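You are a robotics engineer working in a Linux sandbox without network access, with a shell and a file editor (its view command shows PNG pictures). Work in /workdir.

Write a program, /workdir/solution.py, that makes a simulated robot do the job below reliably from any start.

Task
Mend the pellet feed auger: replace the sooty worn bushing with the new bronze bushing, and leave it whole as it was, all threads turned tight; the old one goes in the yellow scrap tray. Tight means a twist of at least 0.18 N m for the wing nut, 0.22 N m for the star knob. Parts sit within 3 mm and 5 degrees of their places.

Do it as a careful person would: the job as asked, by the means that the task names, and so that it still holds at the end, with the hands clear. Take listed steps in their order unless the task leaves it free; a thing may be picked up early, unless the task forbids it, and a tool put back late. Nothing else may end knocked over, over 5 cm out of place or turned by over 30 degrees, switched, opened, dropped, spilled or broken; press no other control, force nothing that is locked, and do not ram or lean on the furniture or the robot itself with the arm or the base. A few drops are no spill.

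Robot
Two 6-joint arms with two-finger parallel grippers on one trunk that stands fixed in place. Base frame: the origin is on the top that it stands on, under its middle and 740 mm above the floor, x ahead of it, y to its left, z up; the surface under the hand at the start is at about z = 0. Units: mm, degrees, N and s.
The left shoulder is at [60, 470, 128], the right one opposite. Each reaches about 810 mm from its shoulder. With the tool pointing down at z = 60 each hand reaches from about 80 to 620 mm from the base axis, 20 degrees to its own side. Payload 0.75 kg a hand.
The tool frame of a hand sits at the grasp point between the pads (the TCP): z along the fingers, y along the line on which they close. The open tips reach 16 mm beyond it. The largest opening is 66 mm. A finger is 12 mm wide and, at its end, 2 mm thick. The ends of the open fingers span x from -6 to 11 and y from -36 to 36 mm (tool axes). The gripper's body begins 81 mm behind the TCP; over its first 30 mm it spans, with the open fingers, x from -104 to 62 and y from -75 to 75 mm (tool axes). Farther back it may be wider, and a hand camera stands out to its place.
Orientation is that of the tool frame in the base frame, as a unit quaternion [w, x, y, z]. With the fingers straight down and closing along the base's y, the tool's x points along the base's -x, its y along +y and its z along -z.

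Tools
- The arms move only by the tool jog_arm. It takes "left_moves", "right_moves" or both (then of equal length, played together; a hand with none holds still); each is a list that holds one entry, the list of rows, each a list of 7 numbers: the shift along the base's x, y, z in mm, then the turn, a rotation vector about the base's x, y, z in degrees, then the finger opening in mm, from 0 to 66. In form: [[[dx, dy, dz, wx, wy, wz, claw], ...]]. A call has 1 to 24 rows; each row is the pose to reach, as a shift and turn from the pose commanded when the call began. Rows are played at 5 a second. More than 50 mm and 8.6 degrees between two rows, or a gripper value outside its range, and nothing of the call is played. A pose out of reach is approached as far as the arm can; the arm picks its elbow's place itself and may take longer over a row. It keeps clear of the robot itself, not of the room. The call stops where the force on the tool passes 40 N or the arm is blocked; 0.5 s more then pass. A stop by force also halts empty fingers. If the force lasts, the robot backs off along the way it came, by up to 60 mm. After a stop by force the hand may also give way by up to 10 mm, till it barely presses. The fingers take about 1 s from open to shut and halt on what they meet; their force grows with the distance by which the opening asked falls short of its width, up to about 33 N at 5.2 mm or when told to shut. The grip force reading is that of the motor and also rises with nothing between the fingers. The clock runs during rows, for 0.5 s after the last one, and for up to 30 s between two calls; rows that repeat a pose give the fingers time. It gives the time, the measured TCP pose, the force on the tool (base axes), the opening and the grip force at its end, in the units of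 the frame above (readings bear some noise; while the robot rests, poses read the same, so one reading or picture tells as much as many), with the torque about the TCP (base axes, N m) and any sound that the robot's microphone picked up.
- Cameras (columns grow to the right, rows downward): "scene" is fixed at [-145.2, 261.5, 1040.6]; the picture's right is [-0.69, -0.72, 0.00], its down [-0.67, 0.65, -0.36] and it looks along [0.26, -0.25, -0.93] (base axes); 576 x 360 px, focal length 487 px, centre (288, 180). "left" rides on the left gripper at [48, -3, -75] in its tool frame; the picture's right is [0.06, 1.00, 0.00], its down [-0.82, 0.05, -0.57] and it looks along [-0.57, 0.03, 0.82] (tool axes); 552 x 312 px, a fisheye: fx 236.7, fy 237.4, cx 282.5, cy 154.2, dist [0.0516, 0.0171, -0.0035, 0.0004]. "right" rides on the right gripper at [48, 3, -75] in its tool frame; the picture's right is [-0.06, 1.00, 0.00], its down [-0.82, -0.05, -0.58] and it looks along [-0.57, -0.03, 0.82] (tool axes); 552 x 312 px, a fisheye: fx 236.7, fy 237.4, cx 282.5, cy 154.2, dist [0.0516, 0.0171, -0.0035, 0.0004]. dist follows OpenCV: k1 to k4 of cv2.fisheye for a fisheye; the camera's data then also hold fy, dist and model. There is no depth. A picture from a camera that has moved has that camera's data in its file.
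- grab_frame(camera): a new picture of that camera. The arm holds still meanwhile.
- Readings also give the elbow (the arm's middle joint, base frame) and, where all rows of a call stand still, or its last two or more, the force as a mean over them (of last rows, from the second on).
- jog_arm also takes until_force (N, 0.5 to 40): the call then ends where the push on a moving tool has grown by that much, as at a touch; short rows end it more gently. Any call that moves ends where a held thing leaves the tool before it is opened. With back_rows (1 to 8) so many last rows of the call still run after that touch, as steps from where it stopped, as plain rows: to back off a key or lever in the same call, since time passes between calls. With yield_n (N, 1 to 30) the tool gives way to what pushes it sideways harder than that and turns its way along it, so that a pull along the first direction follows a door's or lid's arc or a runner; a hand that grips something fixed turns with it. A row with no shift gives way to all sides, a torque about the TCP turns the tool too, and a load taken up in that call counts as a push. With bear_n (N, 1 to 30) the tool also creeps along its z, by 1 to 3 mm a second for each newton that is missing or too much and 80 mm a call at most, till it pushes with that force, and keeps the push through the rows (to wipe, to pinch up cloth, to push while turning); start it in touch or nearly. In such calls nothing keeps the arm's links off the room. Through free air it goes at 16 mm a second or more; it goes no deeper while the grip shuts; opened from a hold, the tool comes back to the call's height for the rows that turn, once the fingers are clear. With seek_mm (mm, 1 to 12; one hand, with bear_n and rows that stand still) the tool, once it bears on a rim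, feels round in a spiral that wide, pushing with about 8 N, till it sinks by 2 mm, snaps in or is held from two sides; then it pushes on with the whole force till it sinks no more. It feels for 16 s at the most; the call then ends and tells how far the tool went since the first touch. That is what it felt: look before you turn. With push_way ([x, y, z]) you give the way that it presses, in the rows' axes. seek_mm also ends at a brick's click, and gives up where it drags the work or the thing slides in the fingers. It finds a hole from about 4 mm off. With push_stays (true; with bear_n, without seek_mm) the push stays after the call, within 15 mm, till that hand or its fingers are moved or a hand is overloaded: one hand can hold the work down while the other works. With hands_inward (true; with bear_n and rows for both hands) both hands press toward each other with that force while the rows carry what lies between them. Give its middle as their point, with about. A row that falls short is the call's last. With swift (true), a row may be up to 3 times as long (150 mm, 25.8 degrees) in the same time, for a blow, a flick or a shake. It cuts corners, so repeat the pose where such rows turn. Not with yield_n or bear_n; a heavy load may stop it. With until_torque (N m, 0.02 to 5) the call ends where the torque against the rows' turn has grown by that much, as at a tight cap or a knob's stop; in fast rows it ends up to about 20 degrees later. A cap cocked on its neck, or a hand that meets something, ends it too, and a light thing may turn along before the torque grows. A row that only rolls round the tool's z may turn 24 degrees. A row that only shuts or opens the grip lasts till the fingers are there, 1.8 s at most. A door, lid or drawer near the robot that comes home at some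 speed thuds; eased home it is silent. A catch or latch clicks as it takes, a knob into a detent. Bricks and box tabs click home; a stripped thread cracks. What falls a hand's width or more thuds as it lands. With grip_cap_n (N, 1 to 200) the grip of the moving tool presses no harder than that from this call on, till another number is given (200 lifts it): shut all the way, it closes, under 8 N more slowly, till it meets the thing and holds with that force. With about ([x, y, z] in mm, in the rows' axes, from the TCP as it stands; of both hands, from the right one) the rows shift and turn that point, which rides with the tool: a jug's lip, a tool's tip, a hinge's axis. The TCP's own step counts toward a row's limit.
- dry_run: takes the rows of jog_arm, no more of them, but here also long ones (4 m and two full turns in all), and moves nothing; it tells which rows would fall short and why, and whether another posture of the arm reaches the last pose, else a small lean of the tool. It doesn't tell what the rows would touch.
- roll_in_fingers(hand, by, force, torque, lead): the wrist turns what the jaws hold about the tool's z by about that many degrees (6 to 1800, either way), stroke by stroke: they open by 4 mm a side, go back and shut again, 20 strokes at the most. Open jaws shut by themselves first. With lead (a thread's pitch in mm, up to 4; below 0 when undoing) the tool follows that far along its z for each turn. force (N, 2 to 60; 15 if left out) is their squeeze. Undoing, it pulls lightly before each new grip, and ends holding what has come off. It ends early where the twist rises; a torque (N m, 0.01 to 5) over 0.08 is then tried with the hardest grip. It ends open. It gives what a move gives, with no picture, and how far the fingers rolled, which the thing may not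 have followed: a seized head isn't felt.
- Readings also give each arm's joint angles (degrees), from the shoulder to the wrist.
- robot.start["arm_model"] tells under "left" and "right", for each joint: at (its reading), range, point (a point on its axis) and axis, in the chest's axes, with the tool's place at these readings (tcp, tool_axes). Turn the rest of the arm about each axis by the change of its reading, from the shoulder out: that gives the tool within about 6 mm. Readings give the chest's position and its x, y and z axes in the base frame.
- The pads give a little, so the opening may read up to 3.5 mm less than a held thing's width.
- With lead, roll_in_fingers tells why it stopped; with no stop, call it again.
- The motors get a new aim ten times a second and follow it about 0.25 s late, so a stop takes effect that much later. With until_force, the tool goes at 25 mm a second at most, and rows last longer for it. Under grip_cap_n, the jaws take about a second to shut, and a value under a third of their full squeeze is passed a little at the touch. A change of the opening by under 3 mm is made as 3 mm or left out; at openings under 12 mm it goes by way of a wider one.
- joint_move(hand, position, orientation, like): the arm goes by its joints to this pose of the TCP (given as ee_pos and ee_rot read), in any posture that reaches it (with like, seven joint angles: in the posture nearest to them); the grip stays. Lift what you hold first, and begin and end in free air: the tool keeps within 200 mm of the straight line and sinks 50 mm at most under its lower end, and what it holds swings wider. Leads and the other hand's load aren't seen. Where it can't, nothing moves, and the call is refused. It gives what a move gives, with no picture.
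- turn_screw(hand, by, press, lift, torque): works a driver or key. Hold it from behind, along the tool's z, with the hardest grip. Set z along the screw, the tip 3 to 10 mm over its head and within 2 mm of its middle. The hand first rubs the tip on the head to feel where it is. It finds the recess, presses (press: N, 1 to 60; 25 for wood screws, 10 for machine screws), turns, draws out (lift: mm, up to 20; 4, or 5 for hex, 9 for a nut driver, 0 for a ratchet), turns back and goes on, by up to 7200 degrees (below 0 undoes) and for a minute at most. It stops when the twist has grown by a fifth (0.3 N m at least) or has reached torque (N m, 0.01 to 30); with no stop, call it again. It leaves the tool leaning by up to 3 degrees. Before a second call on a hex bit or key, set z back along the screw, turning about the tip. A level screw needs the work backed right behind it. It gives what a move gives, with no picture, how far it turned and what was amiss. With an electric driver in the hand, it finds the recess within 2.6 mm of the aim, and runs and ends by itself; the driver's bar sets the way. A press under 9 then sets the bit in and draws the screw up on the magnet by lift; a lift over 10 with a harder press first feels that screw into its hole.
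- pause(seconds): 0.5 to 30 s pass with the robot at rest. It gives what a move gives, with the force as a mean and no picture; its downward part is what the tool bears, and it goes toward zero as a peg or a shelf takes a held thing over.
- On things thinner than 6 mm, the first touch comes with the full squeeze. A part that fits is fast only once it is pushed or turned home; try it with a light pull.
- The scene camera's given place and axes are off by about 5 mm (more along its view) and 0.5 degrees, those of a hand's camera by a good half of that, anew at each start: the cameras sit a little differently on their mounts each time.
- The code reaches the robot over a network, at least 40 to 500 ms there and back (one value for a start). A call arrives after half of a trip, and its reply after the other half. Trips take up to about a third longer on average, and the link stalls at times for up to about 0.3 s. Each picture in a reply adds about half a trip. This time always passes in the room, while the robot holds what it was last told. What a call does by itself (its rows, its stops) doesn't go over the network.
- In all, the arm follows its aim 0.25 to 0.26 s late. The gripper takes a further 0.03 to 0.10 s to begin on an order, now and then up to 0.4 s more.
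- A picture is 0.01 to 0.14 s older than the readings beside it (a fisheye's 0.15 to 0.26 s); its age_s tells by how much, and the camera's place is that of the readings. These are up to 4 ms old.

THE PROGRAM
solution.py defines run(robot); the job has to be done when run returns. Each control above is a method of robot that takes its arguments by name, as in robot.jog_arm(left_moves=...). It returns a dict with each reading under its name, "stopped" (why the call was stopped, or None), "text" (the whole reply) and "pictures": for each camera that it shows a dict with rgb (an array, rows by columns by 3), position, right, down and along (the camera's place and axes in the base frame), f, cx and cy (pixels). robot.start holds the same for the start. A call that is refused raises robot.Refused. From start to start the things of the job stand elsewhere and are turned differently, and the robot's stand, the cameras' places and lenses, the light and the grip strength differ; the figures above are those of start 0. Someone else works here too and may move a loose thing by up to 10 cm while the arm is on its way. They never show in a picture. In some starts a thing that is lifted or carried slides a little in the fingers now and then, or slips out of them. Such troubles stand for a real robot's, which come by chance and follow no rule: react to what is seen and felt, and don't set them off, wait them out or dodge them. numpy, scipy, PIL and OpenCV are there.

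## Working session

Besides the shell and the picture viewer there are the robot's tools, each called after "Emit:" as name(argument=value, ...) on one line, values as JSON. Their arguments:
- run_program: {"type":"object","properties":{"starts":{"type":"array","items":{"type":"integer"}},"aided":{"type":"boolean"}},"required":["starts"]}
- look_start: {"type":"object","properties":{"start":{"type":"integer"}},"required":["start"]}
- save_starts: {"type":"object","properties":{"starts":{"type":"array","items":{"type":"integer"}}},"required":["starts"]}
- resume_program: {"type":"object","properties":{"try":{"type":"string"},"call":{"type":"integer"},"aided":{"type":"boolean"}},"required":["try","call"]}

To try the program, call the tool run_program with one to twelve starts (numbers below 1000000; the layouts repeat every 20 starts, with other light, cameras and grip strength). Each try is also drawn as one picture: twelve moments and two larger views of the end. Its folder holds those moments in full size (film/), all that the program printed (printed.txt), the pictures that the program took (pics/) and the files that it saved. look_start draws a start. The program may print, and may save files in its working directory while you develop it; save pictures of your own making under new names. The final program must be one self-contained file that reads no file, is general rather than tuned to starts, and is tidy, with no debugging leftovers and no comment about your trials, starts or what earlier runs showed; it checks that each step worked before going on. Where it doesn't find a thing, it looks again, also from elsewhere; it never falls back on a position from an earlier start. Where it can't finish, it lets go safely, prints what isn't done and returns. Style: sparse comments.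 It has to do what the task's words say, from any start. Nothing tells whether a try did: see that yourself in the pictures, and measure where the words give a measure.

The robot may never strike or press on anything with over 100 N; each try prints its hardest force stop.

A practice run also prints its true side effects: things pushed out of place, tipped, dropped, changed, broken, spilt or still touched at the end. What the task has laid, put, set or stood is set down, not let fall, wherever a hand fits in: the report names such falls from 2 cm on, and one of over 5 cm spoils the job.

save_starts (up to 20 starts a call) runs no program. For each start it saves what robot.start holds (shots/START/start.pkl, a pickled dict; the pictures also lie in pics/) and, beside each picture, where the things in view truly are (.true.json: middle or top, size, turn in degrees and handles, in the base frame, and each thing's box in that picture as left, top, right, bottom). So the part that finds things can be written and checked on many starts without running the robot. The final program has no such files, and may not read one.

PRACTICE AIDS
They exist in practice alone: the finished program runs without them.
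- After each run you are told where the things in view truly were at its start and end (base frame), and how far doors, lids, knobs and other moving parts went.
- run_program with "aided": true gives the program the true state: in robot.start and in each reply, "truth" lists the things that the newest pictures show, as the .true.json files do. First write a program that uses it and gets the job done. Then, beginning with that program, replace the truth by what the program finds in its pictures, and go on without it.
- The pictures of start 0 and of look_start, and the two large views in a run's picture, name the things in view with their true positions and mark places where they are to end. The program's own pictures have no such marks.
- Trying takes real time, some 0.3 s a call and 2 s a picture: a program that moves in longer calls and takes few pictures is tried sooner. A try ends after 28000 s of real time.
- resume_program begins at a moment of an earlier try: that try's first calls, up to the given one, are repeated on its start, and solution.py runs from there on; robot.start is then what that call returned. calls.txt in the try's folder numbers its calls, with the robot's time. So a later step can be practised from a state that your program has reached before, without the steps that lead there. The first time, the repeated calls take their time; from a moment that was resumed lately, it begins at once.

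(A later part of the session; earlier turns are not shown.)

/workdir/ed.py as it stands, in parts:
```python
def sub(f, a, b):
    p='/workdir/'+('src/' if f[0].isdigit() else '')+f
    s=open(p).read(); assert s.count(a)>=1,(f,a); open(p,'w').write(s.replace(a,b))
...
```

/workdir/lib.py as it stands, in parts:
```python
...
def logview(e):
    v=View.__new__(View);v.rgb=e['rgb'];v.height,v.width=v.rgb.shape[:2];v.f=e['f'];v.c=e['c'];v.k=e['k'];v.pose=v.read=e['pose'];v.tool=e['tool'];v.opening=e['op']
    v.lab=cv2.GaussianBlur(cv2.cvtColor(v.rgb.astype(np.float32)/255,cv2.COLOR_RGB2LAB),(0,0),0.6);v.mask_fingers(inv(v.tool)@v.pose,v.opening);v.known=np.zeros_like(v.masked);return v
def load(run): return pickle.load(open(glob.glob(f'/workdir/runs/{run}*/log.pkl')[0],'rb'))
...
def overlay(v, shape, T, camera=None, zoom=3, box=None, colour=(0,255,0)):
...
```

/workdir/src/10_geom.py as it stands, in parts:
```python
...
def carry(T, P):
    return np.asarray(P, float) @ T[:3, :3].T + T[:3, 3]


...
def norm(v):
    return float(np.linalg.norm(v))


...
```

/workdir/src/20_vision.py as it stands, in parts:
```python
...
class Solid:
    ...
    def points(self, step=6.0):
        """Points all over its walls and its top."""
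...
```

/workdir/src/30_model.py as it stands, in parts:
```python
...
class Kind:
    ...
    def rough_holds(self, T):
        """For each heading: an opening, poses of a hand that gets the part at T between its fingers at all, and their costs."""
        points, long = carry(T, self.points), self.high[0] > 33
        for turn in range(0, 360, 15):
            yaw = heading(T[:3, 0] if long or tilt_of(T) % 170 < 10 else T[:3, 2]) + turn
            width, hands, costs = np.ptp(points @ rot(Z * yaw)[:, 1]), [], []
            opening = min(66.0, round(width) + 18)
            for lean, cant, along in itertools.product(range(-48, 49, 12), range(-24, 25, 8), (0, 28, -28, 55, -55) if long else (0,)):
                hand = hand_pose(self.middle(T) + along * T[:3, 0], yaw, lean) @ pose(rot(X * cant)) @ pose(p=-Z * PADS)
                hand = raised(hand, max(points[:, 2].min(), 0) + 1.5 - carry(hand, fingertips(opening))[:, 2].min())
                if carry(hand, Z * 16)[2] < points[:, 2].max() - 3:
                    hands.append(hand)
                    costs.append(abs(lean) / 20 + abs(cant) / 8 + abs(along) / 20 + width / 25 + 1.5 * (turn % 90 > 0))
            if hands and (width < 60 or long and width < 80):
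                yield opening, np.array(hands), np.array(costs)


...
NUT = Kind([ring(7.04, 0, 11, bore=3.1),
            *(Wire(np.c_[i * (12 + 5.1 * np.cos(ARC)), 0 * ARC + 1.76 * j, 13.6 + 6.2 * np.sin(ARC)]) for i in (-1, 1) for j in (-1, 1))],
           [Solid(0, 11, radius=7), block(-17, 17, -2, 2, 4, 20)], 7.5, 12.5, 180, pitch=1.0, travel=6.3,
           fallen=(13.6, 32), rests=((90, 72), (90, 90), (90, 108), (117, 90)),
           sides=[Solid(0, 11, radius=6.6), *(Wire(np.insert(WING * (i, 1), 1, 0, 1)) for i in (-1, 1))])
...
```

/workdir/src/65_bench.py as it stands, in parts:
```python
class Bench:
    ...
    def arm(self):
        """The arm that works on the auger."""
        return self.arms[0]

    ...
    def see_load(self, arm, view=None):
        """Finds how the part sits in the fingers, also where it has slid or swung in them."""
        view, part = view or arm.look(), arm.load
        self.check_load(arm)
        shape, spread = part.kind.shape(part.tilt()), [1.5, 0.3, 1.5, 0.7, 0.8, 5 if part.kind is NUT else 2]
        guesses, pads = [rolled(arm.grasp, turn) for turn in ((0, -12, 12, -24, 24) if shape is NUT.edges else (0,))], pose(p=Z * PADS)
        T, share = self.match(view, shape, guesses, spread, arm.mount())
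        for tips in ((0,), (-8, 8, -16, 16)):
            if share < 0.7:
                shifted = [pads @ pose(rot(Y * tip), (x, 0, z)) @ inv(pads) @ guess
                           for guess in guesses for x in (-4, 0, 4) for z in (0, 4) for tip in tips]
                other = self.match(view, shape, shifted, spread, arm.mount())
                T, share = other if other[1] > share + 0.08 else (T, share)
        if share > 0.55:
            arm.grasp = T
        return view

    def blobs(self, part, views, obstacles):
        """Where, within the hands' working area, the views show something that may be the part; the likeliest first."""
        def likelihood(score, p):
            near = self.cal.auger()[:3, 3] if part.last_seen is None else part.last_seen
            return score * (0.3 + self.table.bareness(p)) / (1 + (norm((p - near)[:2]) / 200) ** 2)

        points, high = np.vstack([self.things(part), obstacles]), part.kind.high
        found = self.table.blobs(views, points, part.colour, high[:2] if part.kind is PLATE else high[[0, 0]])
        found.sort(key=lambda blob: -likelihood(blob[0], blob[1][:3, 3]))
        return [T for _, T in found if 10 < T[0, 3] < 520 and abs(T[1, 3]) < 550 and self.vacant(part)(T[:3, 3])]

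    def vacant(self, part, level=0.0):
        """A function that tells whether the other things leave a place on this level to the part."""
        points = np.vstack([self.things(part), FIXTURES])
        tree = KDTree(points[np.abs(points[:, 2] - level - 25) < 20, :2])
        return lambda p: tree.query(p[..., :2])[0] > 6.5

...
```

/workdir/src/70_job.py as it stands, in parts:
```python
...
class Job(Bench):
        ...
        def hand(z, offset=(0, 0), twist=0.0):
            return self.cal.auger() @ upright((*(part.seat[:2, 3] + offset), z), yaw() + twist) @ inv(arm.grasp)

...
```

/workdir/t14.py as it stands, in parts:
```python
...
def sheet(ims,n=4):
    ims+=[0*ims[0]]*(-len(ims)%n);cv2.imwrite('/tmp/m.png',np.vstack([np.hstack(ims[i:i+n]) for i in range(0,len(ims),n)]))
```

```bash
cd /workdir; sed -n 291,510p src/70_job.py; cat src/80_run.py; cat dev.py; cat t15.py; cat lib.py
```

```text
    def stroke(self, arm, end, start, stop, rise, step, aside=np.eye(4), **options):
        """Rolls the shut hand, which is aside of the pose end, from start to stop while it rises; gives how far it got."""
        n, before = max(1, int(np.ceil(abs(stop - start) / step))), arm.q[5]
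        goals = [raised(rolled(end, start + (stop - start) * t), rise * t) @ aside for t in np.arange(1, n + 1) / n]
        stopped = arm.follow(goals, eager=0, **options)["stopped"]
        rolled_by = abs(arm.q[5] - before)
        if not stopped and rolled_by < abs(stop - start) - 45:
            arm.shunned.append(raised(end, self.HOVER))
            raise Trouble("the wrist cannot turn there")
        return rolled_by, stopped

    def comes_off(self, arm):
        """Pulls lightly at the gripped part."""
        before = arm.tool
        for pull in (5, 8):
            arm.move(raised(before, pull), 3)
            if arm.tool[2, 3] - before[2, 3] > pull / 2 + 1:
                return True
            if arm.tool[2, 3] - before[2, 3] < 1.2:
                break
        arm.move(before, 4, eager=0)
        return False

    def unscrew(self, arm, part):
        """Undoes a nut or knob and lifts it off."""
        kind, part.threaded = part.kind, False
        last_turn = kind.travel - 0.8 * kind.pitch
        if part.height() > last_turn:
            grasp = self.take(arm, part, self.spots(part))
            if self.comes_off(arm):
                return self.lift(arm, part, grasp)
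            part.put_on(last_turn, yaw_of(part.pose))
            self.let_go(arm)
        hold, start = self.seize(arm, part, self.spots(part), 183)
        for _ in range(24):
            gain = min(kind.pitch * start / 360, kind.travel - part.height())
            _, stopped = self.stroke(arm, self.on_thread(part, hold), start, 0, gain, 20)
            part.put_on(part.height() + gain, yaw_of(hold))
            if part.height() > last_turn and self.comes_off(arm):
                return self.lift(arm, part, rolled(inv(hold), yaw_of(hold)))
            if stopped:
                raise Trouble(f"the {part.name} does not turn")
            start = 180
            self.regrip(arm, part, hold, 0, start)
        raise Trouble(f"the {part.name} does not come off")

    def insert(self, arm, part):
        """Lowers the held part onto its pin, trying again nearby where it catches; gives the hand's pose there."""
        kind = part.kind
        seat = self.planner(arm).place_for_load(self.seats(part))
        if seat is None:
            raise Trouble(f"no way to bring the {part.name} to its seat")
        seat, planned, bottom = inv(self.cal.auger()) @ seat, arm.grasp, part.seat[2, 3] + kind.travel

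        def yaw():
            """A nut or knob that has turned in the fingers goes on turned, as the wrist needs all of its range."""
            return yaw_of(seat) + (kind.pitch > 0) * (yaw_of(inv(planned)) - yaw_of(inv(arm.grasp)))

        def hand(z, offset=(0, 0), twist=0.0):
            return self.cal.auger() @ upright((*(part.seat[:2, 3] + offset), z), yaw() + twist) @ inv(arm.grasp)

        def foot():
            self.check_load(arm)
            return (inv(self.cal.auger()) @ arm.tool @ arm.grasp)[:3, 3] - (*part.seat[:2, 3], 0)

        def caught(gate):
            return foot()[2] > gate - 2.8

        def stir(gate, twist):
            middle = foot()[:2]
            for lap in np.arange(36, 1081, 36).reshape(3, -1):
                if caught(gate):
                    arm.follow([hand(gate - 5, middle + rot(Z * a)[:2, 0] * (0.6 + a / 360), twist) for a in lap])

        def has_slid():
            before = arm.grasp
            self.see_load(arm)
            return norm(gap(arm.grasp, before)[:3]) > 1.2

        self.go(arm, hand(part.top + 12))
        self.see_load(arm, self.see_auger(arm))
        if arm.reach(hand(bottom), spare=0.7) is None:
            raise Trouble(f"the {part.name} is askew in the fingers")
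        pin, twist, drift = Pin(), 0.0, np.zeros(2)
        for gate, play in part.gates:
            for n in range(12):
                offset = pin.likeliest()
                if n and kind is PLATE and gate <= STUD_TOP:
                    twist = (0, 1.2, -1.2, 0, 2.4, -2.4)[n % 6]
                if n or gate == part.top or play < 1:
                    arm.move(hand(gate + 4, offset, twist), 5)
                    arm.settle(hand(gate + 4, offset, twist), 0.5, 2.0, tries=1 + (gate == part.top))
                    self.check_load(arm)
                arm.move(hand(gate - 5.5, offset - drift, twist), 2.5)
                if caught(gate) and gate < part.top:
                    stir(gate, twist)
                    pin = Pin() if has_slid() else pin
                elif caught(gate):
                    drift = np.clip(drift + 0.7 * (foot()[:2] - offset), -2.5, 2.5)
                pin.note(foot()[:2], play, not caught(gate))
                if not caught(gate):
                    break
                arm.move(raised(arm.tool, 5), 5)
                pin = Pin() if n % 2 and has_slid() else pin
            else:
                raise Trouble(f"the {part.name} does not go on")
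        offset = pin.likeliest()
        arm.move(hand(bottom - 3.5, offset, twist), 3)
        if foot()[2] > bottom + 3 and not (has_slid() and foot()[2] < bottom + 3):
            raise Trouble(f"the {part.name} does not go down")
        arm.load = None
        part.put_on(kind.travel, yaw())
        return hand(bottom, offset, twist)

    def screw_on(self, arm, part, hold, start, aside=np.eye(4)):
        """Turns a nut or knob until it is tight; the hand has it at the roll start, aside of the hold."""
        kind, roll = part.kind, start
        # The pads of a leaning hand rub up and down on the part, most at the ends of a stroke.
        rub = np.sin(np.radians(lean_of(hold))) * kind.width / 35

        def tight():
            return arm.twist >= self.TIGHT + rub * abs(np.cos(np.radians(roll)))

        for _ in range(20):
            end = raised(self.on_thread(part, hold), -0.5)
            turned, stopped = self.stroke(arm, raised(end, 0 if part.threaded else -3), start, 180, -kind.pitch / 2,
                                          8 if part.height() < 1.2 * kind.pitch else 20, aside, until_torque=0.15 + rub)
            roll = start + turned
            if arm.opening < 2:
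                raise Trouble(f"the fingers slid off the {part.name}")
            if not part.threaded and norm(gap(arm.tool, rolled(end, roll) @ aside)[:2]) > 3 + kind.pinch / 5:
                self.stroke(arm, end, roll, 0, 0, 20, aside)
                arm.take_up(part, arm.grasp)
                raise Trouble(f"the {part.name} is cocked on its thread")
            for _ in range(40 if stopped else 0):
                if roll > 176 or tight():
                    break
                before = arm.q[5]
                arm.send([np.r_[0, 0, 0, arm.tool[:3, 2] * 6]])
                roll += abs(arm.q[5] - before)
            part.put_on(part.height() - kind.pitch * (roll - start) / 360, yaw_of(hold) - roll)
            part.threaded = part.height() < kind.travel - 1.4 * kind.pitch
            if tight():
                break
            self.regrip(arm, part, hold, roll, 0)
            start, aside = 0, np.eye(4)
        if not tight() or part.height() > 1.5 * kind.pitch:
            part.threaded = False
            part.put_on(part.height() if tight() else kind.travel, yaw_of(part.pose))
            raise Trouble(f"the {part.name} does not run down its thread")

    def take_off(self, part):
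        self.locate(part)
        if part.pinned and part.kind.pitch:
            self.unscrew(self.arm, part)
        elif part.pinned:
            self.pick(self.arm, part, self.spots(part))
        if self.holder(part):
            self.put_aside(self.holder(part))

    def scrap(self):
        self.search(self.old)
        if self.old.pose is None or (np.abs(inv(self.tray) @ self.where(self.old))[:3, 3] > (60, 45, 35)).any():
            arm = self.holder(self.old)
            if arm is None or self.planner(arm).place_for_load(self.in_tray()) is None:
                arm = self.fetch(self.old, self.in_tray, self.arms)
            self.hover(arm, self.in_tray())
            self.see_tray(arm)
            self.set_down(arm, self.in_tray())

    def fit(self, part):
        arm, kind = self.arm, part.kind
        if part.threaded:
            self.screw_on(arm, part, *self.seize(arm, part, self.seats(part), -3))
        else:
            top = self.insert(self.fetch(part, lambda: self.seats(part), [arm]), part)
            if kind.pitch:
                aside = pose(p=Z * PADS - carry(arm.grasp, Z * (kind.pinch + lean_of(top) / 15)))
                self.screw_on(arm, part, inv(self.on_thread(part, np.eye(4))) @ top @ inv(aside), 0, aside)
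        self.let_go(arm)
        if not kind.pitch and self.see_part(arm, part) and part.height() > 3:
            raise Trouble(f"the {part.name} stands above its seat")
        self.back_off()

    def back_off(self):
        """Lets go of what is fast, and takes each hand straight up out of the work."""
        for arm in self.arms:
            if not arm.load and arm.claw < 1:
                arm.release()
            planner = self.planner(arm)
            for _ in range(6):
                up = arm.reach(raised(arm.tool, 20), spare=0.4)
                if up is None or planner.room_at(arm.q, arm.opening) > 10:
                    break
                arm.move(raised(arm.tool, 20), 10)
                self.check_load(arm)

    def withdraw(self):
        for arm in self.arms:
            if arm.load:
                self.put_aside(arm)
            self.home(arm)

    def attempt(self, step, arguments=(), tries=8):
        """Runs a step, and again after each mishap; gives the last mishap if it never gets through."""
        trouble = None
        for arm in self.arms:
            arm.shunned = []
        for _ in range(tries):
            try:
                if trouble:
                    self.back_off()
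                step(*arguments)
                return None
            except (Trouble, self.robot.Refused) as mishap:
                trouble = mishap
                print(f"Mishap: {mishap}.")
        return trouble


def run(robot):
    job = Job(robot)
    steps = job.steps()
    for i, (_, step, arguments) in enumerate(steps):
        trouble = job.attempt(step, arguments)
        if trouble:
            job.attempt(job.back_off, tries=2)
            job.attempt(job.withdraw, tries=3)
            print(f"Giving up, as {trouble}. Not done:", "; ".join(what for what, _, _ in steps[i:]) + ".")
            return
    print("The auger is mended and the worn bushing is in the tray.")
# ---- dev helpers
import pickle, time, os, io, traceback
np.set_printoptions(precision=1, suppress=True, linewidth=200)
_print = print
def print(*a, **k):
    if not str(a[0]).startswith('Mishap'): _print(*a, **k)
class Spy:
    def __init__(s, robot, n=0): s._r = robot; s.start = robot.start; s.Refused = robot.Refused; s.n = n; s.truth = {}; s.fresh = []; s.clock=robot.start['clock']; s.note(robot.start); s.last=robot.start
    def note(s, r):
        for t in r.get('truth') or []:
            s.truth[t['name'] + ('' if 'nut' not in t['name'] else str([u for u in r['truth'] if 'nut' in u['name']].index(t)))] = t
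        if r.get('truth') is not None: s.fresh = r['truth']
    def __getattr__(s, k):
        f = getattr(s._r, k)
        def g(**a):
            r = f(**a); s.n += 1; s.note(r); s.clock = r.get('clock', s.clock)
            if 'left_force' in r: s.last = r
            ex = [x for x in r['text'].split('\n') if not x.strip().startswith(('left_', 'right_', 'chest', 'clock', 'left joints', 'right joints', 'taken', 'stops so far', 'hardest press', 'hardest press of'))]
            if k != 'dry_run' and (ex or r['stopped']): say('!', k, str(ex or r['stopped'])[:170].replace('the commanded pose is now the measured one', ''))
            return r
        return g
LOG, MOVES, D = [], [], {}
TRACE = open('trace.txt', 'w')
def say(*a, loud=False):
    r = D['robot']; line = '%d %.0fs ' % (r.n, r.clock) + ' '.join(('%.2f' % x if isinstance(x, float) else str(x)) for x in a)
    print(line, file=TRACE, flush=True)
    if loud: print(line)
def ps(T): return '%s y%.0f t%.0f' % (T[:3, 3], yaw_of(T), min(tilt_of(T), 180 - tilt_of(T)))
def true_of(part):
    key = part.name.split()[-1]; 
    return [(t['centre'], t['yaw'], t['tilt']) for t in getattr(D['robot'], 'fresh', []) if key in t['name'] and 'centre' in t]
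def hook(cls, name, after, before=None):
    f = getattr(cls, name)
    def g(self, *a, **k):
        pre = before(self, *a, **k) if before else None
        r = f(self, *a, **k); after(self, r, pre, *a, **k); return r
    setattr(cls, name, g)
def logscene(job, v, pre):
    v.idx = len(LOG); LOG.append(dict(tag='scene', rgb=v.rgb, f=v.f, c=v.c, k=v.k, pose=v.pose, tool=None, truth=getattr(job.robot, 'fresh', None)))
hook(Job, 'scene', logscene)
hook(Job, 'find_auger', lambda s, r, pre, views: say('auger', r, s.cal.x[:3], s.arm.errors()[:6], s.scene_shift))
def logpic(arm, v, pre):
    v.entry = dict(tag='%d' % arm.robot.n, rgb=v.rgb, f=v.f, c=v.c, k=v.k, pose=v.pose, tool=v.tool, op=arm.opening, truth=getattr(arm.robot, 'fresh', None), auger=arm.cal.auger(), load=arm.load and arm.load.name, grasp=arm.grasp, arm=arm.name)
    v.idx = len(LOG); LOG.append(v.entry)
hook(Arm, 'look', logpic)
def repose(arm, r, pre, v):
    if hasattr(v, 'entry'): v.entry.update(pose=v.pose, tool=v.tool, auger=arm.cal.auger())
hook(Arm, 'place', repose)
hook(Arm, 'fit_auger', lambda s, r, pre, v, *a, **k: say('  pic', v.idx, 'auger', r, float(v.share), v.count, 'corr', gap(v.tool, pre), 'at', ps(v.tool)), lambda s, v, *a, **k: v.tool)
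hook(Arm, 'fit_fingers', lambda s, r, pre, v: r or say('  pic', v.idx, 'FINGERS FAILED'))
def played(s, r, pre, targets, *a, **k):
    MOVES.append((s.name, pre, targets[-1], s.q, s.lag, s.learned, k.get("learn"), s.load and s.load.name))
    say('    mv', ps(s.tool), 'err', gap(s.tool, s.tool_at(targets[-1])), 'op', s.opening, 'F', np.array(r[s.name + '_force']), 'tw', float(s.twist))
hook(Arm, 'play', played, lambda s, *a, **k: s.q)
def owner(s, shape): return [p for p in s.parts if shape in (p.kind.edges, p.kind.sides)][0]
hook(Job, 'match', lambda s, r, pre, v, shape, guess, *a, **k: say('  pic', v.idx, 'held' if len(a) > 1 else 'part', owner(s, shape).name.split()[-1], ps(r[0]), 'T%.0f' % tilt_of(r[0]), 'moved', gap(r[0], guess[len(guess) // 2 * (len(a) < 2)]), 'n', len(guess), 'share', float(r[1]), true_of(owner(s, shape))))
hook(Job, 'blobs', lambda s, r, pre, part, views, o: say('  blobs', part.name, [v.idx for v in views], *[T[:2, 3] for T in r[:5]]))
hook(Job, 'find_tray', lambda s, r, pre, *a: say('  tray', ps(s.tray)))
hook(Job, 'see_tray', lambda s, r, pre, *a: say('  tray seen', ps(s.tray)))
hook(Job, 'close_on', lambda s, r, pre, arm, part: say('  shut', part.name, arm.opening))
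hook(Arm, 'send', lambda s, r, pre, rows, *a, **k: len(rows) == 1 and abs(rows[0][5]) > 3 and say('    twist', float(s.twist), float(s.lag[5])))
hook(Pin, 'note', lambda s, r, pre, o, play, passed: say('  gate', 'passed' if passed else 'MISS', o, play, 'next', s.likeliest()))
_send, _lift = Arm.send, Job.lift
def lift(job, arm, part, grasp):
    D['lifts'] = D.get('lifts', -1) + 1
    if D['lifts'] in D['plan']:
        D['armed'] = D['plan'][D['lifts']]
    _lift(job, arm, part, grasp)
def send(arm, rows, claw=None, **o):
    if not arm.load: D['armed'] = None
    if D.get('armed') is not None and arm.load and claw is None and len(rows) >= 4:
        if D['armed'] >= len(rows): D['armed'] -= len(rows)
        else:
            k = min(D['armed'], len(rows) - 1); D['armed'] = None; name = arm.load.name
            at = nudge(arm.tool, rows[k]) @ arm.grasp
            _send(arm, rows[:k + 2], ([0] * k + [min(66, arm.opening + 12)] * 2)[:len(rows)], **o)
            r = arm.grip(0); arm.rest(2.0); D['dropped'] = name
            say('DROP', name, at[:3, 3].round(), loud=True)
            return r
    return _send(arm, rows, claw, **o)
Arm.send, Job.lift = send, lift
def landed(s, r, pre, part, *a):
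    if D.get('dropped') == part.name and part.pose is not None:
        D['dropped'] = None; say('FOUND', 'pin' if part.pinned else '', s.where(part)[:3, 3].round(), 'T%.0f' % tilt_of(part.pose), loud=True)
hook(Job, 'search', landed)
hook(Job, 'rescue', lambda *a: None, lambda s, part: say('RESCUE', part.name, loud=True))
_on_auger = Job.on_auger
def on_auger(s, part):
    for T, share in _on_auger(s, part):
        say('  perch', part.name, float(share), T is not None and (carry(inv(s.cal.auger()), part.kind.middle(T)).round(), round(tilt_of(T))), true_of(part)); yield T, share
Job.on_auger = on_auger
class Pk(pickle.Pickler):
    def persistent_id(s, o):
        if o is D['robot']: return 'ROBOT'
        if isinstance(o, (type, Kind)):
            for k, v in globals().items():
                if v is o: return k
class Unpk(pickle.Unpickler):
    def persistent_load(s, k): return D['robot'] if k == 'ROBOT' else globals()[k]
CFG = {}
exec(open('/workdir/cfg.py').read())
def run(robot):
    first = 0; rng = np.random.default_rng(int(abs(robot.start['left_ee_pos'][0] * 1000 + robot.start['right_force'][0] * 10)))
    D['plan'] = CFG.get('plan') or {int(i): int(rng.choice([3, 4, rng.integers(5, 35), rng.integers(5, 35)])) for i in rng.choice(CFG.get('among', 12), CFG.get('drops', 0), replace=False)}
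    if CFG.get('resume'):
        path, first = CFG['resume']; D['robot'] = Spy(robot)
        job, n = Unpk(open('/workdir/runs/%s/ck_%d.pkl' % (path, first), 'rb')).load(); D['robot'].n = n
        for p in job.parts: p.threaded = getattr(p, 'threaded', False)
        for a in job.arms:
            q = a.q; a.take(robot.start) if a.name + '_ee_pos' in robot.start else None; a.lag = a.lag + q - a.q
    else:
        D['robot'] = Spy(robot); job = Job(D['robot'])
    t0 = time.time()
    try:
        for i, (what, step, arguments) in enumerate(job.steps()):
            if i < first: continue
            if i > CFG.get('last', 99): break
            Pk(open('ck_%d.pkl' % i, 'wb')).dump((job, D['robot'].n)); say('STEP', i, what, loud=CFG.get('loud', False))
            def traced(*a):
                try: step(*a)
                except (Trouble, robot.Refused) as e:
                    key = (D['robot'].n, str(e)); say('MISHAP', i, e, loud=key != D.get('said')); D['said'] = key
                    Pk(open('mis_%d.pkl' % D['robot'].n, 'wb')).dump((job, D['robot'].n)); raise
            if job.attempt(traced, arguments, CFG.get('tries', 8)): raise Trouble('gave up')
        say('DONE', loud=True)
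    except Exception as e:
        say('FAILED', i, what, repr(e), loud=True); traceback.print_exc(file=TRACE)
        if not isinstance(e, Trouble): print(traceback.format_exc()[-700:])
    finally:
        try:
            v = View(D['robot'].grab_frame(camera='scene')['pictures']['scene']); LOG.append(dict(tag='end', rgb=v.rgb, f=v.f, c=v.c, k=v.k, pose=v.pose, tool=None, truth=getattr(D['robot'], 'fresh', None)))
        except Exception: pass
        pickle.dump(LOG, open('log.pkl', 'wb')); pickle.dump(MOVES, open('moves.pkl', 'wb')); print('real %.0f s, cpu %.0f s' % (time.time() - t0, time.process_time())); TRACE.flush()
from t14 import *
import re
def pics(run):
    out={}
    for l in open(glob.glob(f'runs/{run}*/trace.txt')[0]):
        m=re.match(r'(\d+) \S+\s+pic (\d+) part (\w+) \[(.*?)\] y(\S+) t(\S+) T(\S+) moved .* n (\d+) share ([\d.]+)',l)
        if m: out.setdefault(int(m[2]),[]).append((float(m[9]),np.array(m[4].split(),float),float(m[5]),float(m[7]),m[3],int(m[1])))
    return out
if __name__=='__main__':
  ims=[]
  for run,ck_,idx in (('056_start240','ck_9',(39,64,65,97,188,191)),('056_start241','ck_9',(84,94,86)),):
    J=ck(run,ck_);L=load(run);P=pics(run);part=J.nuts[0];part.pose=None;part.pinned=False
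    for i in idx:
        v=logview(L[i]);sh,p,*_=max(P[i],key=lambda x:x[0]);f=J.sightings(J.arm,part,v,upright(p*(1,1,0)))
        t,(T,s)=max(f.items(),key=lambda x:x[1][1]);a=overlay(v,NUT.shape(t),T,box=40,zoom=4);cv2.putText(a,'%d T%d %.2f'%(i,t,s),(4,16),0,.55,(0,0,255));ims.append(a)
  sheet(ims,3)
import glob,pickle,json,sys
exec(''.join(open(f).read() for f in sorted(glob.glob('/workdir/src/*.py'))))
from mont import mont
np.set_printoptions(precision=2, suppress=True, linewidth=200)
def logview(e):
    v=View.__new__(View);v.rgb=e['rgb'];v.height,v.width=v.rgb.shape[:2];v.f=e['f'];v.c=e['c'];v.k=e['k'];v.pose=v.read=e['pose'];v.tool=e['tool'];v.opening=e['op']
    v.lab=cv2.GaussianBlur(cv2.cvtColor(v.rgb.astype(np.float32)/255,cv2.COLOR_RGB2LAB),(0,0),0.6);v.mask_fingers(inv(v.tool)@v.pose,v.opening);v.known=np.zeros_like(v.masked);return v
def load(run): return pickle.load(open(glob.glob(f'/workdir/runs/{run}*/log.pkl')[0],'rb'))
def ortho(v,T,half,px=400):
    g=(np.arange(px)+.5)/px*2*half-half;P=np.stack([*np.meshgrid(g,-g),np.zeros((px,px))],-1)
    return v.sample(v.pixels(carry(T,P)),v.rgb)[:,:,::-1].copy()
def plot(series,w=600,h=220,title=''):
    im=np.full((h,w,3),255,np.uint8);xs=np.concatenate([s[0] for s in series]);ys=np.concatenate([s[1] for s in series])
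    x0,x1,y0,y1=xs.min(),xs.max()+1e-9,ys.min(),ys.max()+1e-9
    f=lambda x,y:(int(45+(x-x0)/(x1-x0)*(w-55)),int(h-18-(y-y0)/(y1-y0)*(h-28)))
    for y in np.linspace(y0,y1,5): cv2.line(im,f(x0,y),f(x1,y),(220,220,220));cv2.putText(im,'%.2f'%y,(0,f(x0,y)[1]+4),0,.38,(0,0,0))
    for x in np.linspace(x0,x1,5): cv2.line(im,f(x,y0),f(x,y1),(220,220,220));cv2.putText(im,'%.1f'%x,(f(x,y0)[0]-18,h-4),0,.38,(0,0,0))
    for s,c in zip(series,[(200,0,0),(0,0,255),(0,160,0),(160,0,160),(0,160,160)]):
        p=[f(x,y) for x,y in zip(s[0],s[1])]
        for a in p: cv2.circle(im,a,2,c,-1)
        if len(s)>2: cv2.polylines(im,[np.array(p)],False,c)
    cv2.putText(im,title,(50,20),0,.5,(0,0,0));return im
def scenes():
    out=[]
    for f in sorted(glob.glob('/workdir/runs/*/scene.pkl')):
        pic,th,qs,start=pickle.load(open(f,'rb'));out.append((f.split('/')[-2].split('start')[1],pic,th,qs,start))
    return out
def allscenes():
    out=[(n,View(p),th) for n,p,th,qs,st in scenes()]
    for n in range(20):
        st=pickle.load(open(f'/workdir/shots/{n}/start.pkl','rb'));th={}
        for f in glob.glob(f'/workdir/shots/{n}/pics/*.true.json'):
            j=json.load(open(f))
            for t in (j if isinstance(j,list) else j.get('things',j)): th[t['name']]=t
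        out.append((str(n),View(st['pictures']['scene']),th))
    return out
def anyview(e):
    if e['tool'] is not None: return logview(e)
    v=View.__new__(View);v.rgb=e['rgb'];v.height,v.width=v.rgb.shape[:2];v.f=e['f'];v.c=e['c'];v.k=e['k'];v.pose=v.read=e['pose']
    v.lab=cv2.GaussianBlur(cv2.cvtColor(v.rgb.astype(np.float32)/255,cv2.COLOR_RGB2LAB),(0,0),0.6);v.masked=v.known=np.zeros((v.height,v.width),bool);return v
class FakeRobot:
    class Refused(Exception): pass
class _Unpk(pickle.Unpickler):
    def persistent_load(s, k): return FakeRobot() if k == 'ROBOT' else globals()[k]
    def find_class(s, m, n): return globals()[n] if n in globals() and 'numpy' not in m else super().find_class(m, n)
def ck(run, name):
    return _Unpk(open(glob.glob(f'/workdir/runs/{run}*/{name}.pkl')[0], 'rb')).load()[0].up()
def up(job):
    for a in job.arms:
        a.width=getattr(a,'width',0.);c=a.chain;tool,axes,points=c.links(np.zeros(6));c.sense=np.sign(axes[0,2]);c.bones=points[2]-points[1],norm(points[4]-points[2]),norm(tool[:3,3]-points[4])
    for p in job.parts: p.lifted_at=getattr(p,'lifted_at',0.);p.aloft=getattr(p,'aloft',False);p.threaded=getattr(p,'threaded',False)
    return job
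Job.up=up
def overlay(v, shape, T, camera=None, zoom=3, box=None, colour=(0,255,0)):
    cam = inv(T) @ (v.pose if camera is None else camera)
    P,_=seen_edges(v,shape,cam,(),1.5);uv=v.pixels(P,cam)
    c=np.median(uv,0).astype(int);r=box or int(np.abs(uv-c).max()+15)
    im=cv2.copyMakeBorder(v.rgb[:,:,::-1],r+300,r+300,r+300,r+300,0)[c[1]+300:c[1]+300+2*r,c[0]+300:c[0]+300+2*r]
    z=zoom if box else 330/(2*r)
    im=cv2.resize(im,(int(round(2*r*z)),)*2,interpolation=cv2.INTER_CUBIC)
    for p in (uv-c+r+.5)*z: cv2.circle(im,(int(p[0]),int(p[1])),1,colour,-1)
    return im
def showmap(job, marks=(), name='/tmp/m.png'):
    im=np.zeros((680,1200,3),np.uint8)
    b=cv2.resize(job.table.bare.astype(np.uint8)*90,(1200,680),interpolation=0);im[:]=b[...,None]
    for p in job.table.obstacles: cv2.circle(im,(int(p[1]+600),int(p[0]+40)),2,(0,int(p[2]*.9),255),-1)
    for p in job.things()[::3]: cv2.circle(im,(int(p[1]+600),int(p[0]+40)),1,(255,100,0),-1)
    for p in marks: cv2.circle(im,(int(p[1]+600),int(p[0]+40)),4,(0,255,0),1)
    im=cv2.resize(im[::-1,::-1],None,fx=.75,fy=.75,interpolation=cv2.INTER_AREA)
    cv2.imwrite(name,im);return im
def pics(run, camera):
    out=[]
    for f in sorted(glob.glob(f'/workdir/runs/{run}*/pics/*_{camera}.json')):
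        j=json.load(open(f));j['rgb']=cv2.imread(f[:-4]+'png')[:,:,::-1].copy();j['file']=f.split('/')[-1];out.append(j)
    return out
```

```bash
cd /workdir; cp -r src old/src_062; cat ed.py t14.py; cat > a.py <<'EOF'
from ed import *
sub('src/65_bench.py', '''        return [T for _, T in found if 10 < T[0, 3] < 520 and abs(T[1, 3]) < 550 and self.vacant(part)(T[:3, 3])]''',
'''        vacant = self.vacant(part)
        return [T for _, T in found if T[0, 3] > 10 and vacant(T[:3, 3]) and min(norm(T[:3, 3] - arm.shoulder) for arm in self.arms) < 640]''')
sub('src/65_bench.py', '''"""Where, within the hands' working area, the views''', '''"""Where, within the hands' reach, the views''')
sub('src/65_bench.py', '''        for tips in ((0,), (-8, 8, -16, 16)):
            if share < 0.7:''', '''        for tips, least in (((0,), 0.0), ((-8, 8, -16, 16), 0.78)):
            if share < 0.7:''')
sub('src/65_bench.py', '''other if other[1] > share + 0.08 else (T, share)''', '''other if other[1] > max(share + 0.08, least) else (T, share)''')
sub('src/30_model.py', '''                if carry(hand, Z * 16)[2] < points[:, 2].max() - 3:''', '''                if carry(hand, Z * 16)[2] + width / 2 * abs(hand[2, 1]) < points[:, 2].max() - 3:''')
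EOF
python3 a.py; grep -n "held" runs/05[56]*/trace.txt | awk '{print $0}' | grep -E " n (24|120) " | sed 's/^runs\///' | cut -c1-190 | head -60
```

```text
def sub(f, a, b):
    p='/workdir/'+('src/' if f[0].isdigit() else '')+f
    s=open(p).read(); assert s.count(a)>=1,(f,a); open(p,'w').write(s.replace(a,b))
def between(f, a, b, new):
    p='/workdir/'+('src/' if f[0].isdigit() else '')+f
    s=open(p).read(); i=s.index(a); j=s.index(b,i+1) if b else len(s); open(p,'w').write(s[:i]+new+s[j:])
from lib import *
def crop(e,p,r=70,size=300):
    v=anyview(e);c=v.pixels(np.array(p,float)).astype(int)
    im=cv2.copyMakeBorder(v.rgb[:,:,::-1],r+200,r+200,r+200,r+200,0)[c[1]+200:c[1]+200+2*r,c[0]+200:c[0]+200+2*r]
    im=cv2.resize(im,(size,size),interpolation=cv2.INTER_CUBIC);cv2.putText(im,'%d,%d d%d'%(*c,norm(v.pose[:3,3]-p)),(4,14),0,.45,(0,0,255));return im
def sheet(ims,n=4):
    ims+=[0*ims[0]]*(-len(ims)%n);cv2.imwrite('/tmp/m.png',np.vstack([np.hstack(ims[i:i+n]) for i in range(0,len(ims),n)]))
056_start210/trace.txt:261:273 571s   pic 29 held nut [-0.3  0.3 23.3] y23 t4 T176 moved [ 3.2  0.3  3.   0.2 -8.2 22.8] n 120 share 0.72 []
056_start211/trace.txt:640:661 1136s   pic 93 held nut [ 1.4  0.  18. ] y-179 t8 T172 moved [ 6.7  0.1 -0.6 -0.1 15.7  1.3] n 120 share 0.79 []
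056_start212/trace.txt:277:287 507s   pic 47 held nut [-4.5 -0.1 20.8] y-20 t10 T170 moved [  3.3  -0.1   0.9   6.8  15.8 -19.3] n 120 share 0.80 []
056_start212/trace.txt:341:351 633s   pic 51 held nut [-1.3 -0.1 19.7] y-22 t4 T176 moved [  5.5  -0.1  -0.1   4.2  16.  -21.3] n 120 share 0.74 []
056_start212/trace.txt:476:485 850s   pic 72 held nut [-6.5  0.2 22.8] y1 t20 T160 moved [ 0.8  0.2  4.1  0.2 -0.   0.5] n 120 share 0.66 []
056_start217/trace.txt:1464:1401 2599s   pic 283 held nut [-3.1 -0.  21.8] y179 t26 T154 moved [ 3.4 -0.   3.8  0.1  0.  -0.7] n 120 share 0.64 []
056_start240/trace.txt:203:207 351s   pic 23 held nut [-3.9 -0.2 20.2] y-20 t4 T176 moved [  3.   -0.2   0.4   3.9  16.  -20.2] n 120 share 0.78 []
056_start240/trace.txt:265:269 474s   pic 27 held nut [-5.4  0.3 20.6] y-14 t14 T166 moved [  0.5   0.3   1.    3.7  -0.1 -13.6] n 120 share 0.67 []
056_start240/trace.txt:1064:1024 1918s   pic 193 held nut [12.5 -0.2  6. ] y125 t62 T62 moved [ 3.6 -0.3 -0.9  0.5 -0.2  1.1] n 24 share 0.70 []
056_start240/trace.txt:1225:1189 2337s   pic 220 held nut [-14.6  -0.4   7.8] y-122 t58 T58 moved [-0.1 -0.4  2.7  0.1 -0.1 -0.7] n 24 share 0.57 []
056_start240/trace.txt:1231:1194 2348s   pic 221 held nut [-18.   -0.7  12.5] y-122 t58 T58 moved [ 1.6 -0.   3.9  0.1  0.4 -0.1] n 24 share 0.61 []
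056_start240/trace.txt:1252:1216 2380s   pic 224 held nut [11.2  0.  19.5] y-58 t58 T122 moved [ 7.1  0.1 -3.  -0.1 15.8  0.6] n 24 share 0.66 []
056_start240/trace.txt:1258:1221 2390s   pic 225 held nut [11.3 -0.2 19.5] y-60 t58 T122 moved [ 6.8  0.  -3.1  0.  15.7 -0.7] n 24 share 0.58 []
056_start241/trace.txt:90:92 170s   pic 13 held knob [ 1.1  0.  34. ] y-1 t4 T176 moved [ 3.6  0.   0.7  0.3  0.4 -0.8] n 24 share 0.73 []
056_start241/trace.txt:169:173 319s   pic 21 held nut [-0.8 -0.1 19.9] y16 t4 T176 moved [ 2.6 -0.1 -0.4 -0.  -8.  16.1] n 120 share 0.64 []
056_start241/trace.txt:231:235 442s   pic 25 held nut [ 1.1 -0.1 24.7] y21 t10 T170 moved [ 3.6 -0.1  4.2  4.5  0.2 21.2] n 120 share 0.56 []
056_start241/trace.txt:395:401 707s   pic 59 held plate [-3.3  1.  17. ] y175 t41 T139 moved [ 4.7  0.1 -1.7 -0.2 -2.2 -0.5] n 24 share 0.85 []
056_start241/trace.txt:422:424 739s   pic 62 held nut [ 0.6 -0.2 23.3] y1 t25 T155 moved [ 3.  -0.2  3.2 -0.3 15.7  1.4] n 120 share 0.71 []
056_start241/trace.txt:429:429 749s   pic 63 held nut [-0.4  0.  23. ] y1 t41 T139 moved [ 4.6  0.2 -0.2  0.5 24.1 -0.4] n 120 share 0.67 []
056_start241/trace.txt:442:439 760s   pic 64 held nut [-1.2  0.  22.3] y2 t58 T122 moved [ 4.7 -0.  -0.5 -0.5 24.1  1.6] n 120 share 0.63 []
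056_start241/trace.txt:455:449 772s   pic 65 held nut [ 2.4  0.1 23.2] y4 t58 T122 moved [ 8.6  0.  -0.1 -0.4 24.3  1.1] n 120 share 0.67 []
056_start241/trace.txt:469:460 784s   pic 66 held nut [-2.1  0.1 23.5] y2 t58 T122 moved [ 4.5  0.1 -0.1 -0.  24.  -0.2] n 120 share 0.63 []
```

```bash
cd /workdir; cat > t16.py <<'EOF'
from t14 import *
ims=[]
for run,idx in (('056_start210',(29,)),('056_start211',(93,)),('056_start212',(47,51,72)),('056_start217',(283,)),('056_start240',(23,27)),('056_start241',(21,25,61,62))):
    L=load(run)
    for i in idx:
        e=L[i];v=logview(e);T=e['tool']@e['grasp']
        a=overlay(v,NUT.edges,T,box=60,zoom=2.5);cv2.putText(a,'%s %d'%(run[-3:],i),(4,16),0,.55,(0,0,255));ims.append(a)
sheet(ims,4)
EOF
python3 t16.py
```

```text
(no output)
```

View /tmp/m.png

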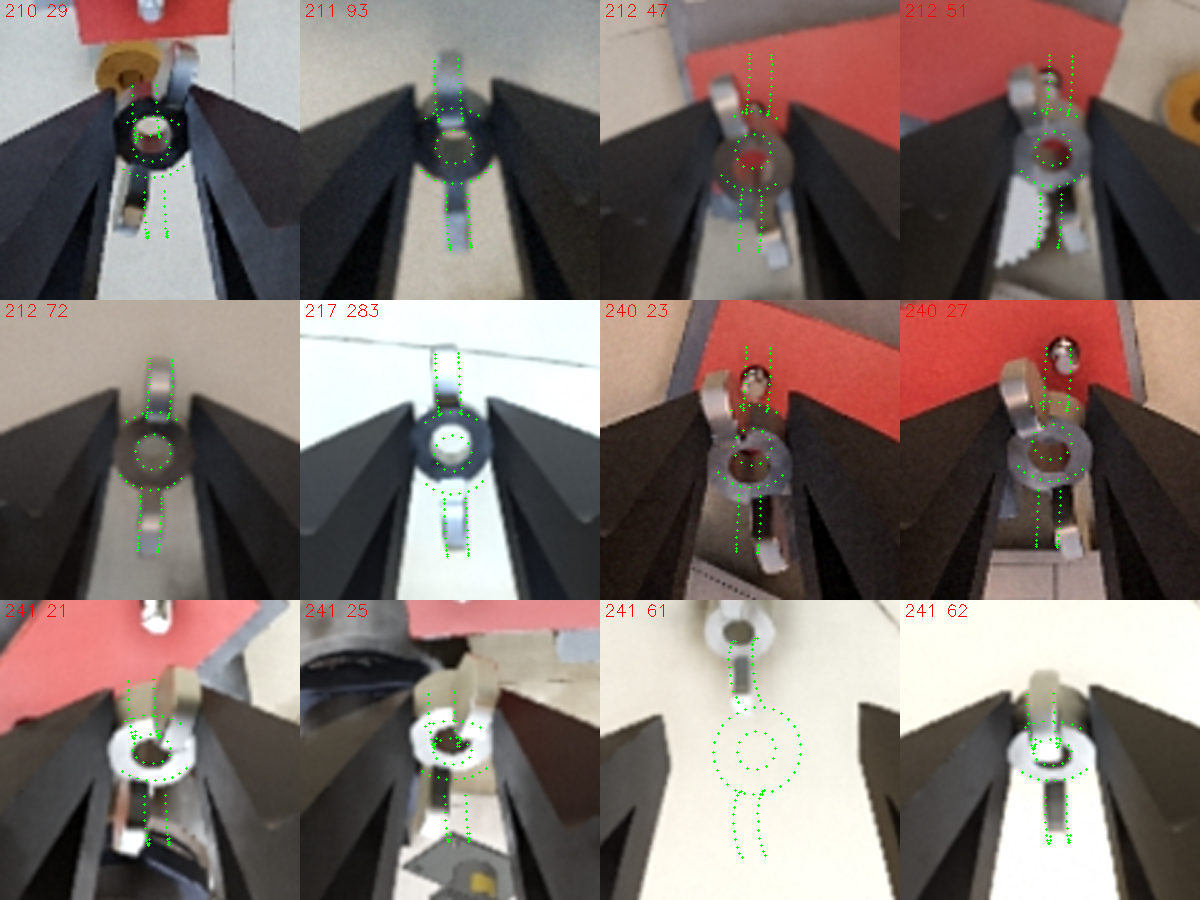

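```bash
cd /workdir; grep -B2 -E "held .* n 24 " runs/04*/trace.txt runs/05[0-5]*/trace.txt | grep held | sed 's/^runs\///; s/trace.txt//' | cut -c1-170 | head -90
```

```text
049_start141/-108 208s   pic 18 held knob [ 7.2 -0.  30.5] y-3 t17 T163 moved [ 0.5 -0.  -2.1  0.1 -0.8 -2.5] n 1 share 0.62 [([118.0, -111.0, 212.0], -104.0, 11)]
049_start141/-108 208s   pic 18 held knob [ 7.2 -0.  30.5] y-3 t17 T163 moved [ 4.5 -0.  -2.1  0.1 -0.8 -2.5] n 6 share 0.62 [([118.0, -111.0, 212.0], -104.0, 11)]
049_start141/:108 208s   pic 18 held knob [ 0.8 -0.2 35.7] y-1 t10 T170 moved [ 1.1 -0.2  2.4 -0.3 -0.5 -0.6] n 24 share 0.75 [([118.0, -111.0, 212.0], -104.0, 11)]
049_start141/-112 215s   pic 19 held knob [ 7.2 -0.1 29.8] y-3 t17 T163 moved [-0.  -0.1 -0.8 -0.1 -0.3 -0.9] n 1 share 0.62 [([161.0, -307.0, 46.0], -32.0, 11)]
049_start141/-112 215s   pic 19 held knob [ 7.2 -0.1 29.8] y-3 t17 T163 moved [ 4.  -0.1 -0.8 -0.1 -0.3 -0.9] n 6 share 0.62 [([161.0, -307.0, 46.0], -32.0, 11)]
049_start141/:112 215s   pic 19 held knob [-1.2 -0.2 35.7] y-2 t2 T178 moved [-1.8 -0.2  4.4 -0.2 -7.8  0.4] n 24 share 0.95 [([161.0, -307.0, 46.0], -32.0, 11)]
050_start161/-96 215s   pic 13 held knob [ 7.6  0.1 29.9] y-1 t17 T163 moved [ 0.9  0.1 -2.7  0.2 -1.2 -0.8] n 1 share 0.41 [([117.0, -113.0, 215.0], -105.0, 15)]
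050_start161/-96 215s   pic 13 held knob [ 3.7  0.1 32.9] y0 t18 T162 moved [ 1.   0.1  0.3  0.2 -0.2  0. ] n 6 share 0.48 [([117.0, -113.0, 215.0], -105.0, 15)]
050_start161/:96 215s   pic 13 held knob [-3.9  0.  38.5] y-2 t3 T177 moved [-3.7  0.   5.2 -0.1 -7.5 -1.5] n 24 share 0.88 [([117.0, -113.0, 215.0], -105.0, 15)]
050_start164/-149 285s   pic 20 held knob [ 0.4  0.1 34.1] y-0 t0 T180 moved [ 0.4  0.1  1.6  0.3  0.1 -0. ] n 1 share 0.31 [([284.0, 110.0, 214.0], 149.0, 1)]
050_start164/-149 285s   pic 20 held knob [ 0.4  0.1 34.1] y-0 t0 T180 moved [ 4.4  0.1  1.6  0.3  0.1 -0. ] n 6 share 0.31 [([284.0, 110.0, 214.0], 149.0, 1)]
050_start164/:149 285s   pic 20 held knob [-3.   0.2 35.1] y-1 t8 T172 moved [ 3.9  0.2  2.8  0.4 -0.1 -1.3] n 24 share 0.43 [([284.0, 110.0, 214.0], 149.0, 1)]
050_start164/-153 293s   pic 21 held knob [ 0.7  0.2 33.8] y-0 t1 T179 moved [ 0.7  0.2  1.3  0.5  0.1 -0.2] n 1 share 0.22 [([278.0, 325.0, 51.0], 104.0, 1)]
050_start164/-153 293s   pic 21 held knob [ 4.1 -0.  36.8] y-1 t0 T180 moved [ 8.1 -0.   4.3  0.  -0.  -0.8] n 6 share 0.32 [([278.0, 325.0, 51.0], 104.0, 1)]
050_start164/:153 293s   pic 21 held knob [ 1.  -0.1 33. ] y-2 t8 T172 moved [ 7.8 -0.1  0.7 -0.1  0.  -1.8] n 24 share 0.41 [([278.0, 325.0, 51.0], 104.0, 1)]
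050_start168/-139 240s   pic 20 held gear [-0.6  0.1 18.9] y-150 t0 T180 moved [ 0.2  0.1  1.1  0.1 -0.1 -0.4] n 1 share 0.06 [([185.0, 110.0, 143.0], -89.0, 0)]
050_start168/-139 240s   pic 20 held gear [ 3.1 -0.  18.4] y-150 t0 T180 moved [ 7.8 -0.   0.6 -0.1 -0.  -0.4] n 6 share 0.10 [([185.0, 110.0, 143.0], -89.0, 0)]
050_start168/:139 240s   pic 20 held gear [ 1.9 -0.  16.7] y-152 t16 T164 moved [ 7.5 -0.  -0.9 -0.1 -7.9 -0.8] n 24 share 0.15 [([185.0, 110.0, 143.0], -89.0, 0)]
053_start181/-126 237s   pic 24 held knob [ 6.7 -0.2 31.7] y-1 t18 T162 moved [-0.  -0.2 -0.9 -0.2 -0.2 -1. ] n 1 share 0.24 [([117.0, -114.0, 217.0], -105.0, 16)]
053_start181/-126 237s   pic 24 held knob [ 2.5 -0.1 35.8] y-0 t18 T162 moved [-0.2 -0.1  3.2  0.  -0.  -0.2] n 6 share 0.46 [([117.0, -114.0, 217.0], -105.0, 16)]
053_start181/:126 237s   pic 24 held knob [ 1.  -0.1 33.6] y-1 t2 T178 moved [ 1.2 -0.1  0.2  0.2 -8.2 -0.8] n 24 share 0.81 [([117.0, -114.0, 217.0], -105.0, 16)]
054_start195/-468 944s   pic 81 held plate [-0.6 -0.  18.7] y-180 t0 T180 moved [ 0.3 -0.   1.4 -0.   0.2 -0.2] n 1 share 0.27 [([185.0, 110.0, 111.0], -90.0, 0)]
054_start195/-468 944s   pic 81 held plate [ 2.5 -0.2 21.3] y-180 t0 T180 moved [ 7.4 -0.2  4.  -0.1  0.5 -0.1] n 6 share 0.30 [([185.0, 110.0, 111.0], -90.0, 0)]
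054_start195/:468 944s   pic 81 held plate [ 2.4 -0.1 17.2] y180 t16 T164 moved [ 8.  -0.1  0.1 -0.1 -8.  -0.4] n 24 share 0.34 [([185.0, 110.0, 111.0], -90.0, 0)]
054_start198/-461 735s   pic 62 held nut [ 9.1 -0.1 21.7] y-65 t50 T130 moved [ 0.8  0.  -0.2 -0.   0.1 -1.7] n 1 share 0.57 [([380.0, 347.0, 42.0], 44.0, 90), ([237.0, 3
054_start198/-461 735s   pic 62 held nut [ 8.4 -0.  25. ] y-65 t50 T130 moved [ 4.1  0.1  3.1 -0.1  0.5 -2. ] n 6 share 0.63 [([380.0, 347.0, 42.0], 44.0, 90), ([237.0, 3
054_start198/:461 735s   pic 62 held nut [ 7.8  0.1 22.9] y-66 t42 T138 moved [ 5.   0.2 -0.1 -0.1  0.1  0.2] n 24 share 0.61 [([380.0, 347.0, 42.0], 44.0, 90), ([237.0, 
054_start201/-92 199s   pic 13 held knob [ 5.9 -0.1 31.3] y-0 t18 T162 moved [-0.8 -0.1 -1.4 -0.1 -0.1 -0.5] n 1 share 0.35 [([118.0, -114.0, 216.0], -107.0, 20)]
054_start201/-92 199s   pic 13 held knob [ 5.9 -0.1 31.3] y-0 t18 T162 moved [ 3.2 -0.1 -1.4 -0.1 -0.1 -0.5] n 6 share 0.35 [([118.0, -114.0, 216.0], -107.0, 20)]
054_start201/:92 199s   pic 13 held knob [ 0.3 -0.  33.4] y-1 t2 T178 moved [ 0.5 -0.  -0.   0.1 -8.1 -0.6] n 24 share 0.72 [([118.0, -114.0, 216.0], -107.0, 20)]
054_start201/-281 590s   pic 31 held plate [-8.6 -0.1 21.2] y176 t31 T149 moved [-2.6 -0.8  1.7 -0.7  0.1 -1.4] n 1 share 0.47 [([114.0, -109.0, 111.0], 90.0, 0)]
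054_start201/-281 590s   pic 31 held plate [-3.9 -0.1 25. ] y176 t30 T150 moved [ 6.2 -0.8  5.4 -0.7  0.6 -1.4] n 6 share 0.51 [([114.0, -109.0, 111.0], 90.0, 0)]
054_start201/:281 590s   pic 31 held plate [-5.   0.1 27.2] y176 t24 T156 moved [ 6.  -0.6  8.6 -0.5 15.2 -1.8] n 24 share 0.51 [([114.0, -109.0, 111.0], 90.0, 0)]
```

```bash
cd /workdir; grep -B2 -E "held .* n 120 " runs/056*/trace.txt | grep held | awk '{printf "%s %s %s", substr($1,10,8), $4, $(NF-1); if ($(NF-3)==120) print ""; else printf " | "}'
```

```text
start210 29 0.53 | start210 29 0.61 | start210 29 0.72
start211 93 0.69 | start211 93 0.69 | start211 93 0.79
start212 47 0.55 | start212 47 0.66 | start212 47 0.80
start212 51 0.62 | start212 51 0.66 | start212 51 0.74
start212 72 0.66 | start212 72 0.66 | start212 72 0.66
start217 283 0.62 | start217 283 0.62 | start217 283 0.64
start240 23 0.57 | start240 23 0.68 | start240 23 0.78
start240 27 0.52 | start240 27 0.69 | start240 27 0.67
start241 21 0.65 | start241 21 0.65 | start241 21 0.64
start241 25 0.37 | start241 25 0.66 | start241 25 0.56
start241 62 0.60 | start241 62 0.62 | start241 62 0.71
start241 63 0.52 | start241 63 0.52 | start241 63 0.67
start241 64 0.65 | start241 64 0.65 | start241 64 0.63
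start241 65 0.70 | start241 65 0.70 | start241 65 0.67
start241 66 0.66 | start241 66 0.66 | start241 66 0.63
```

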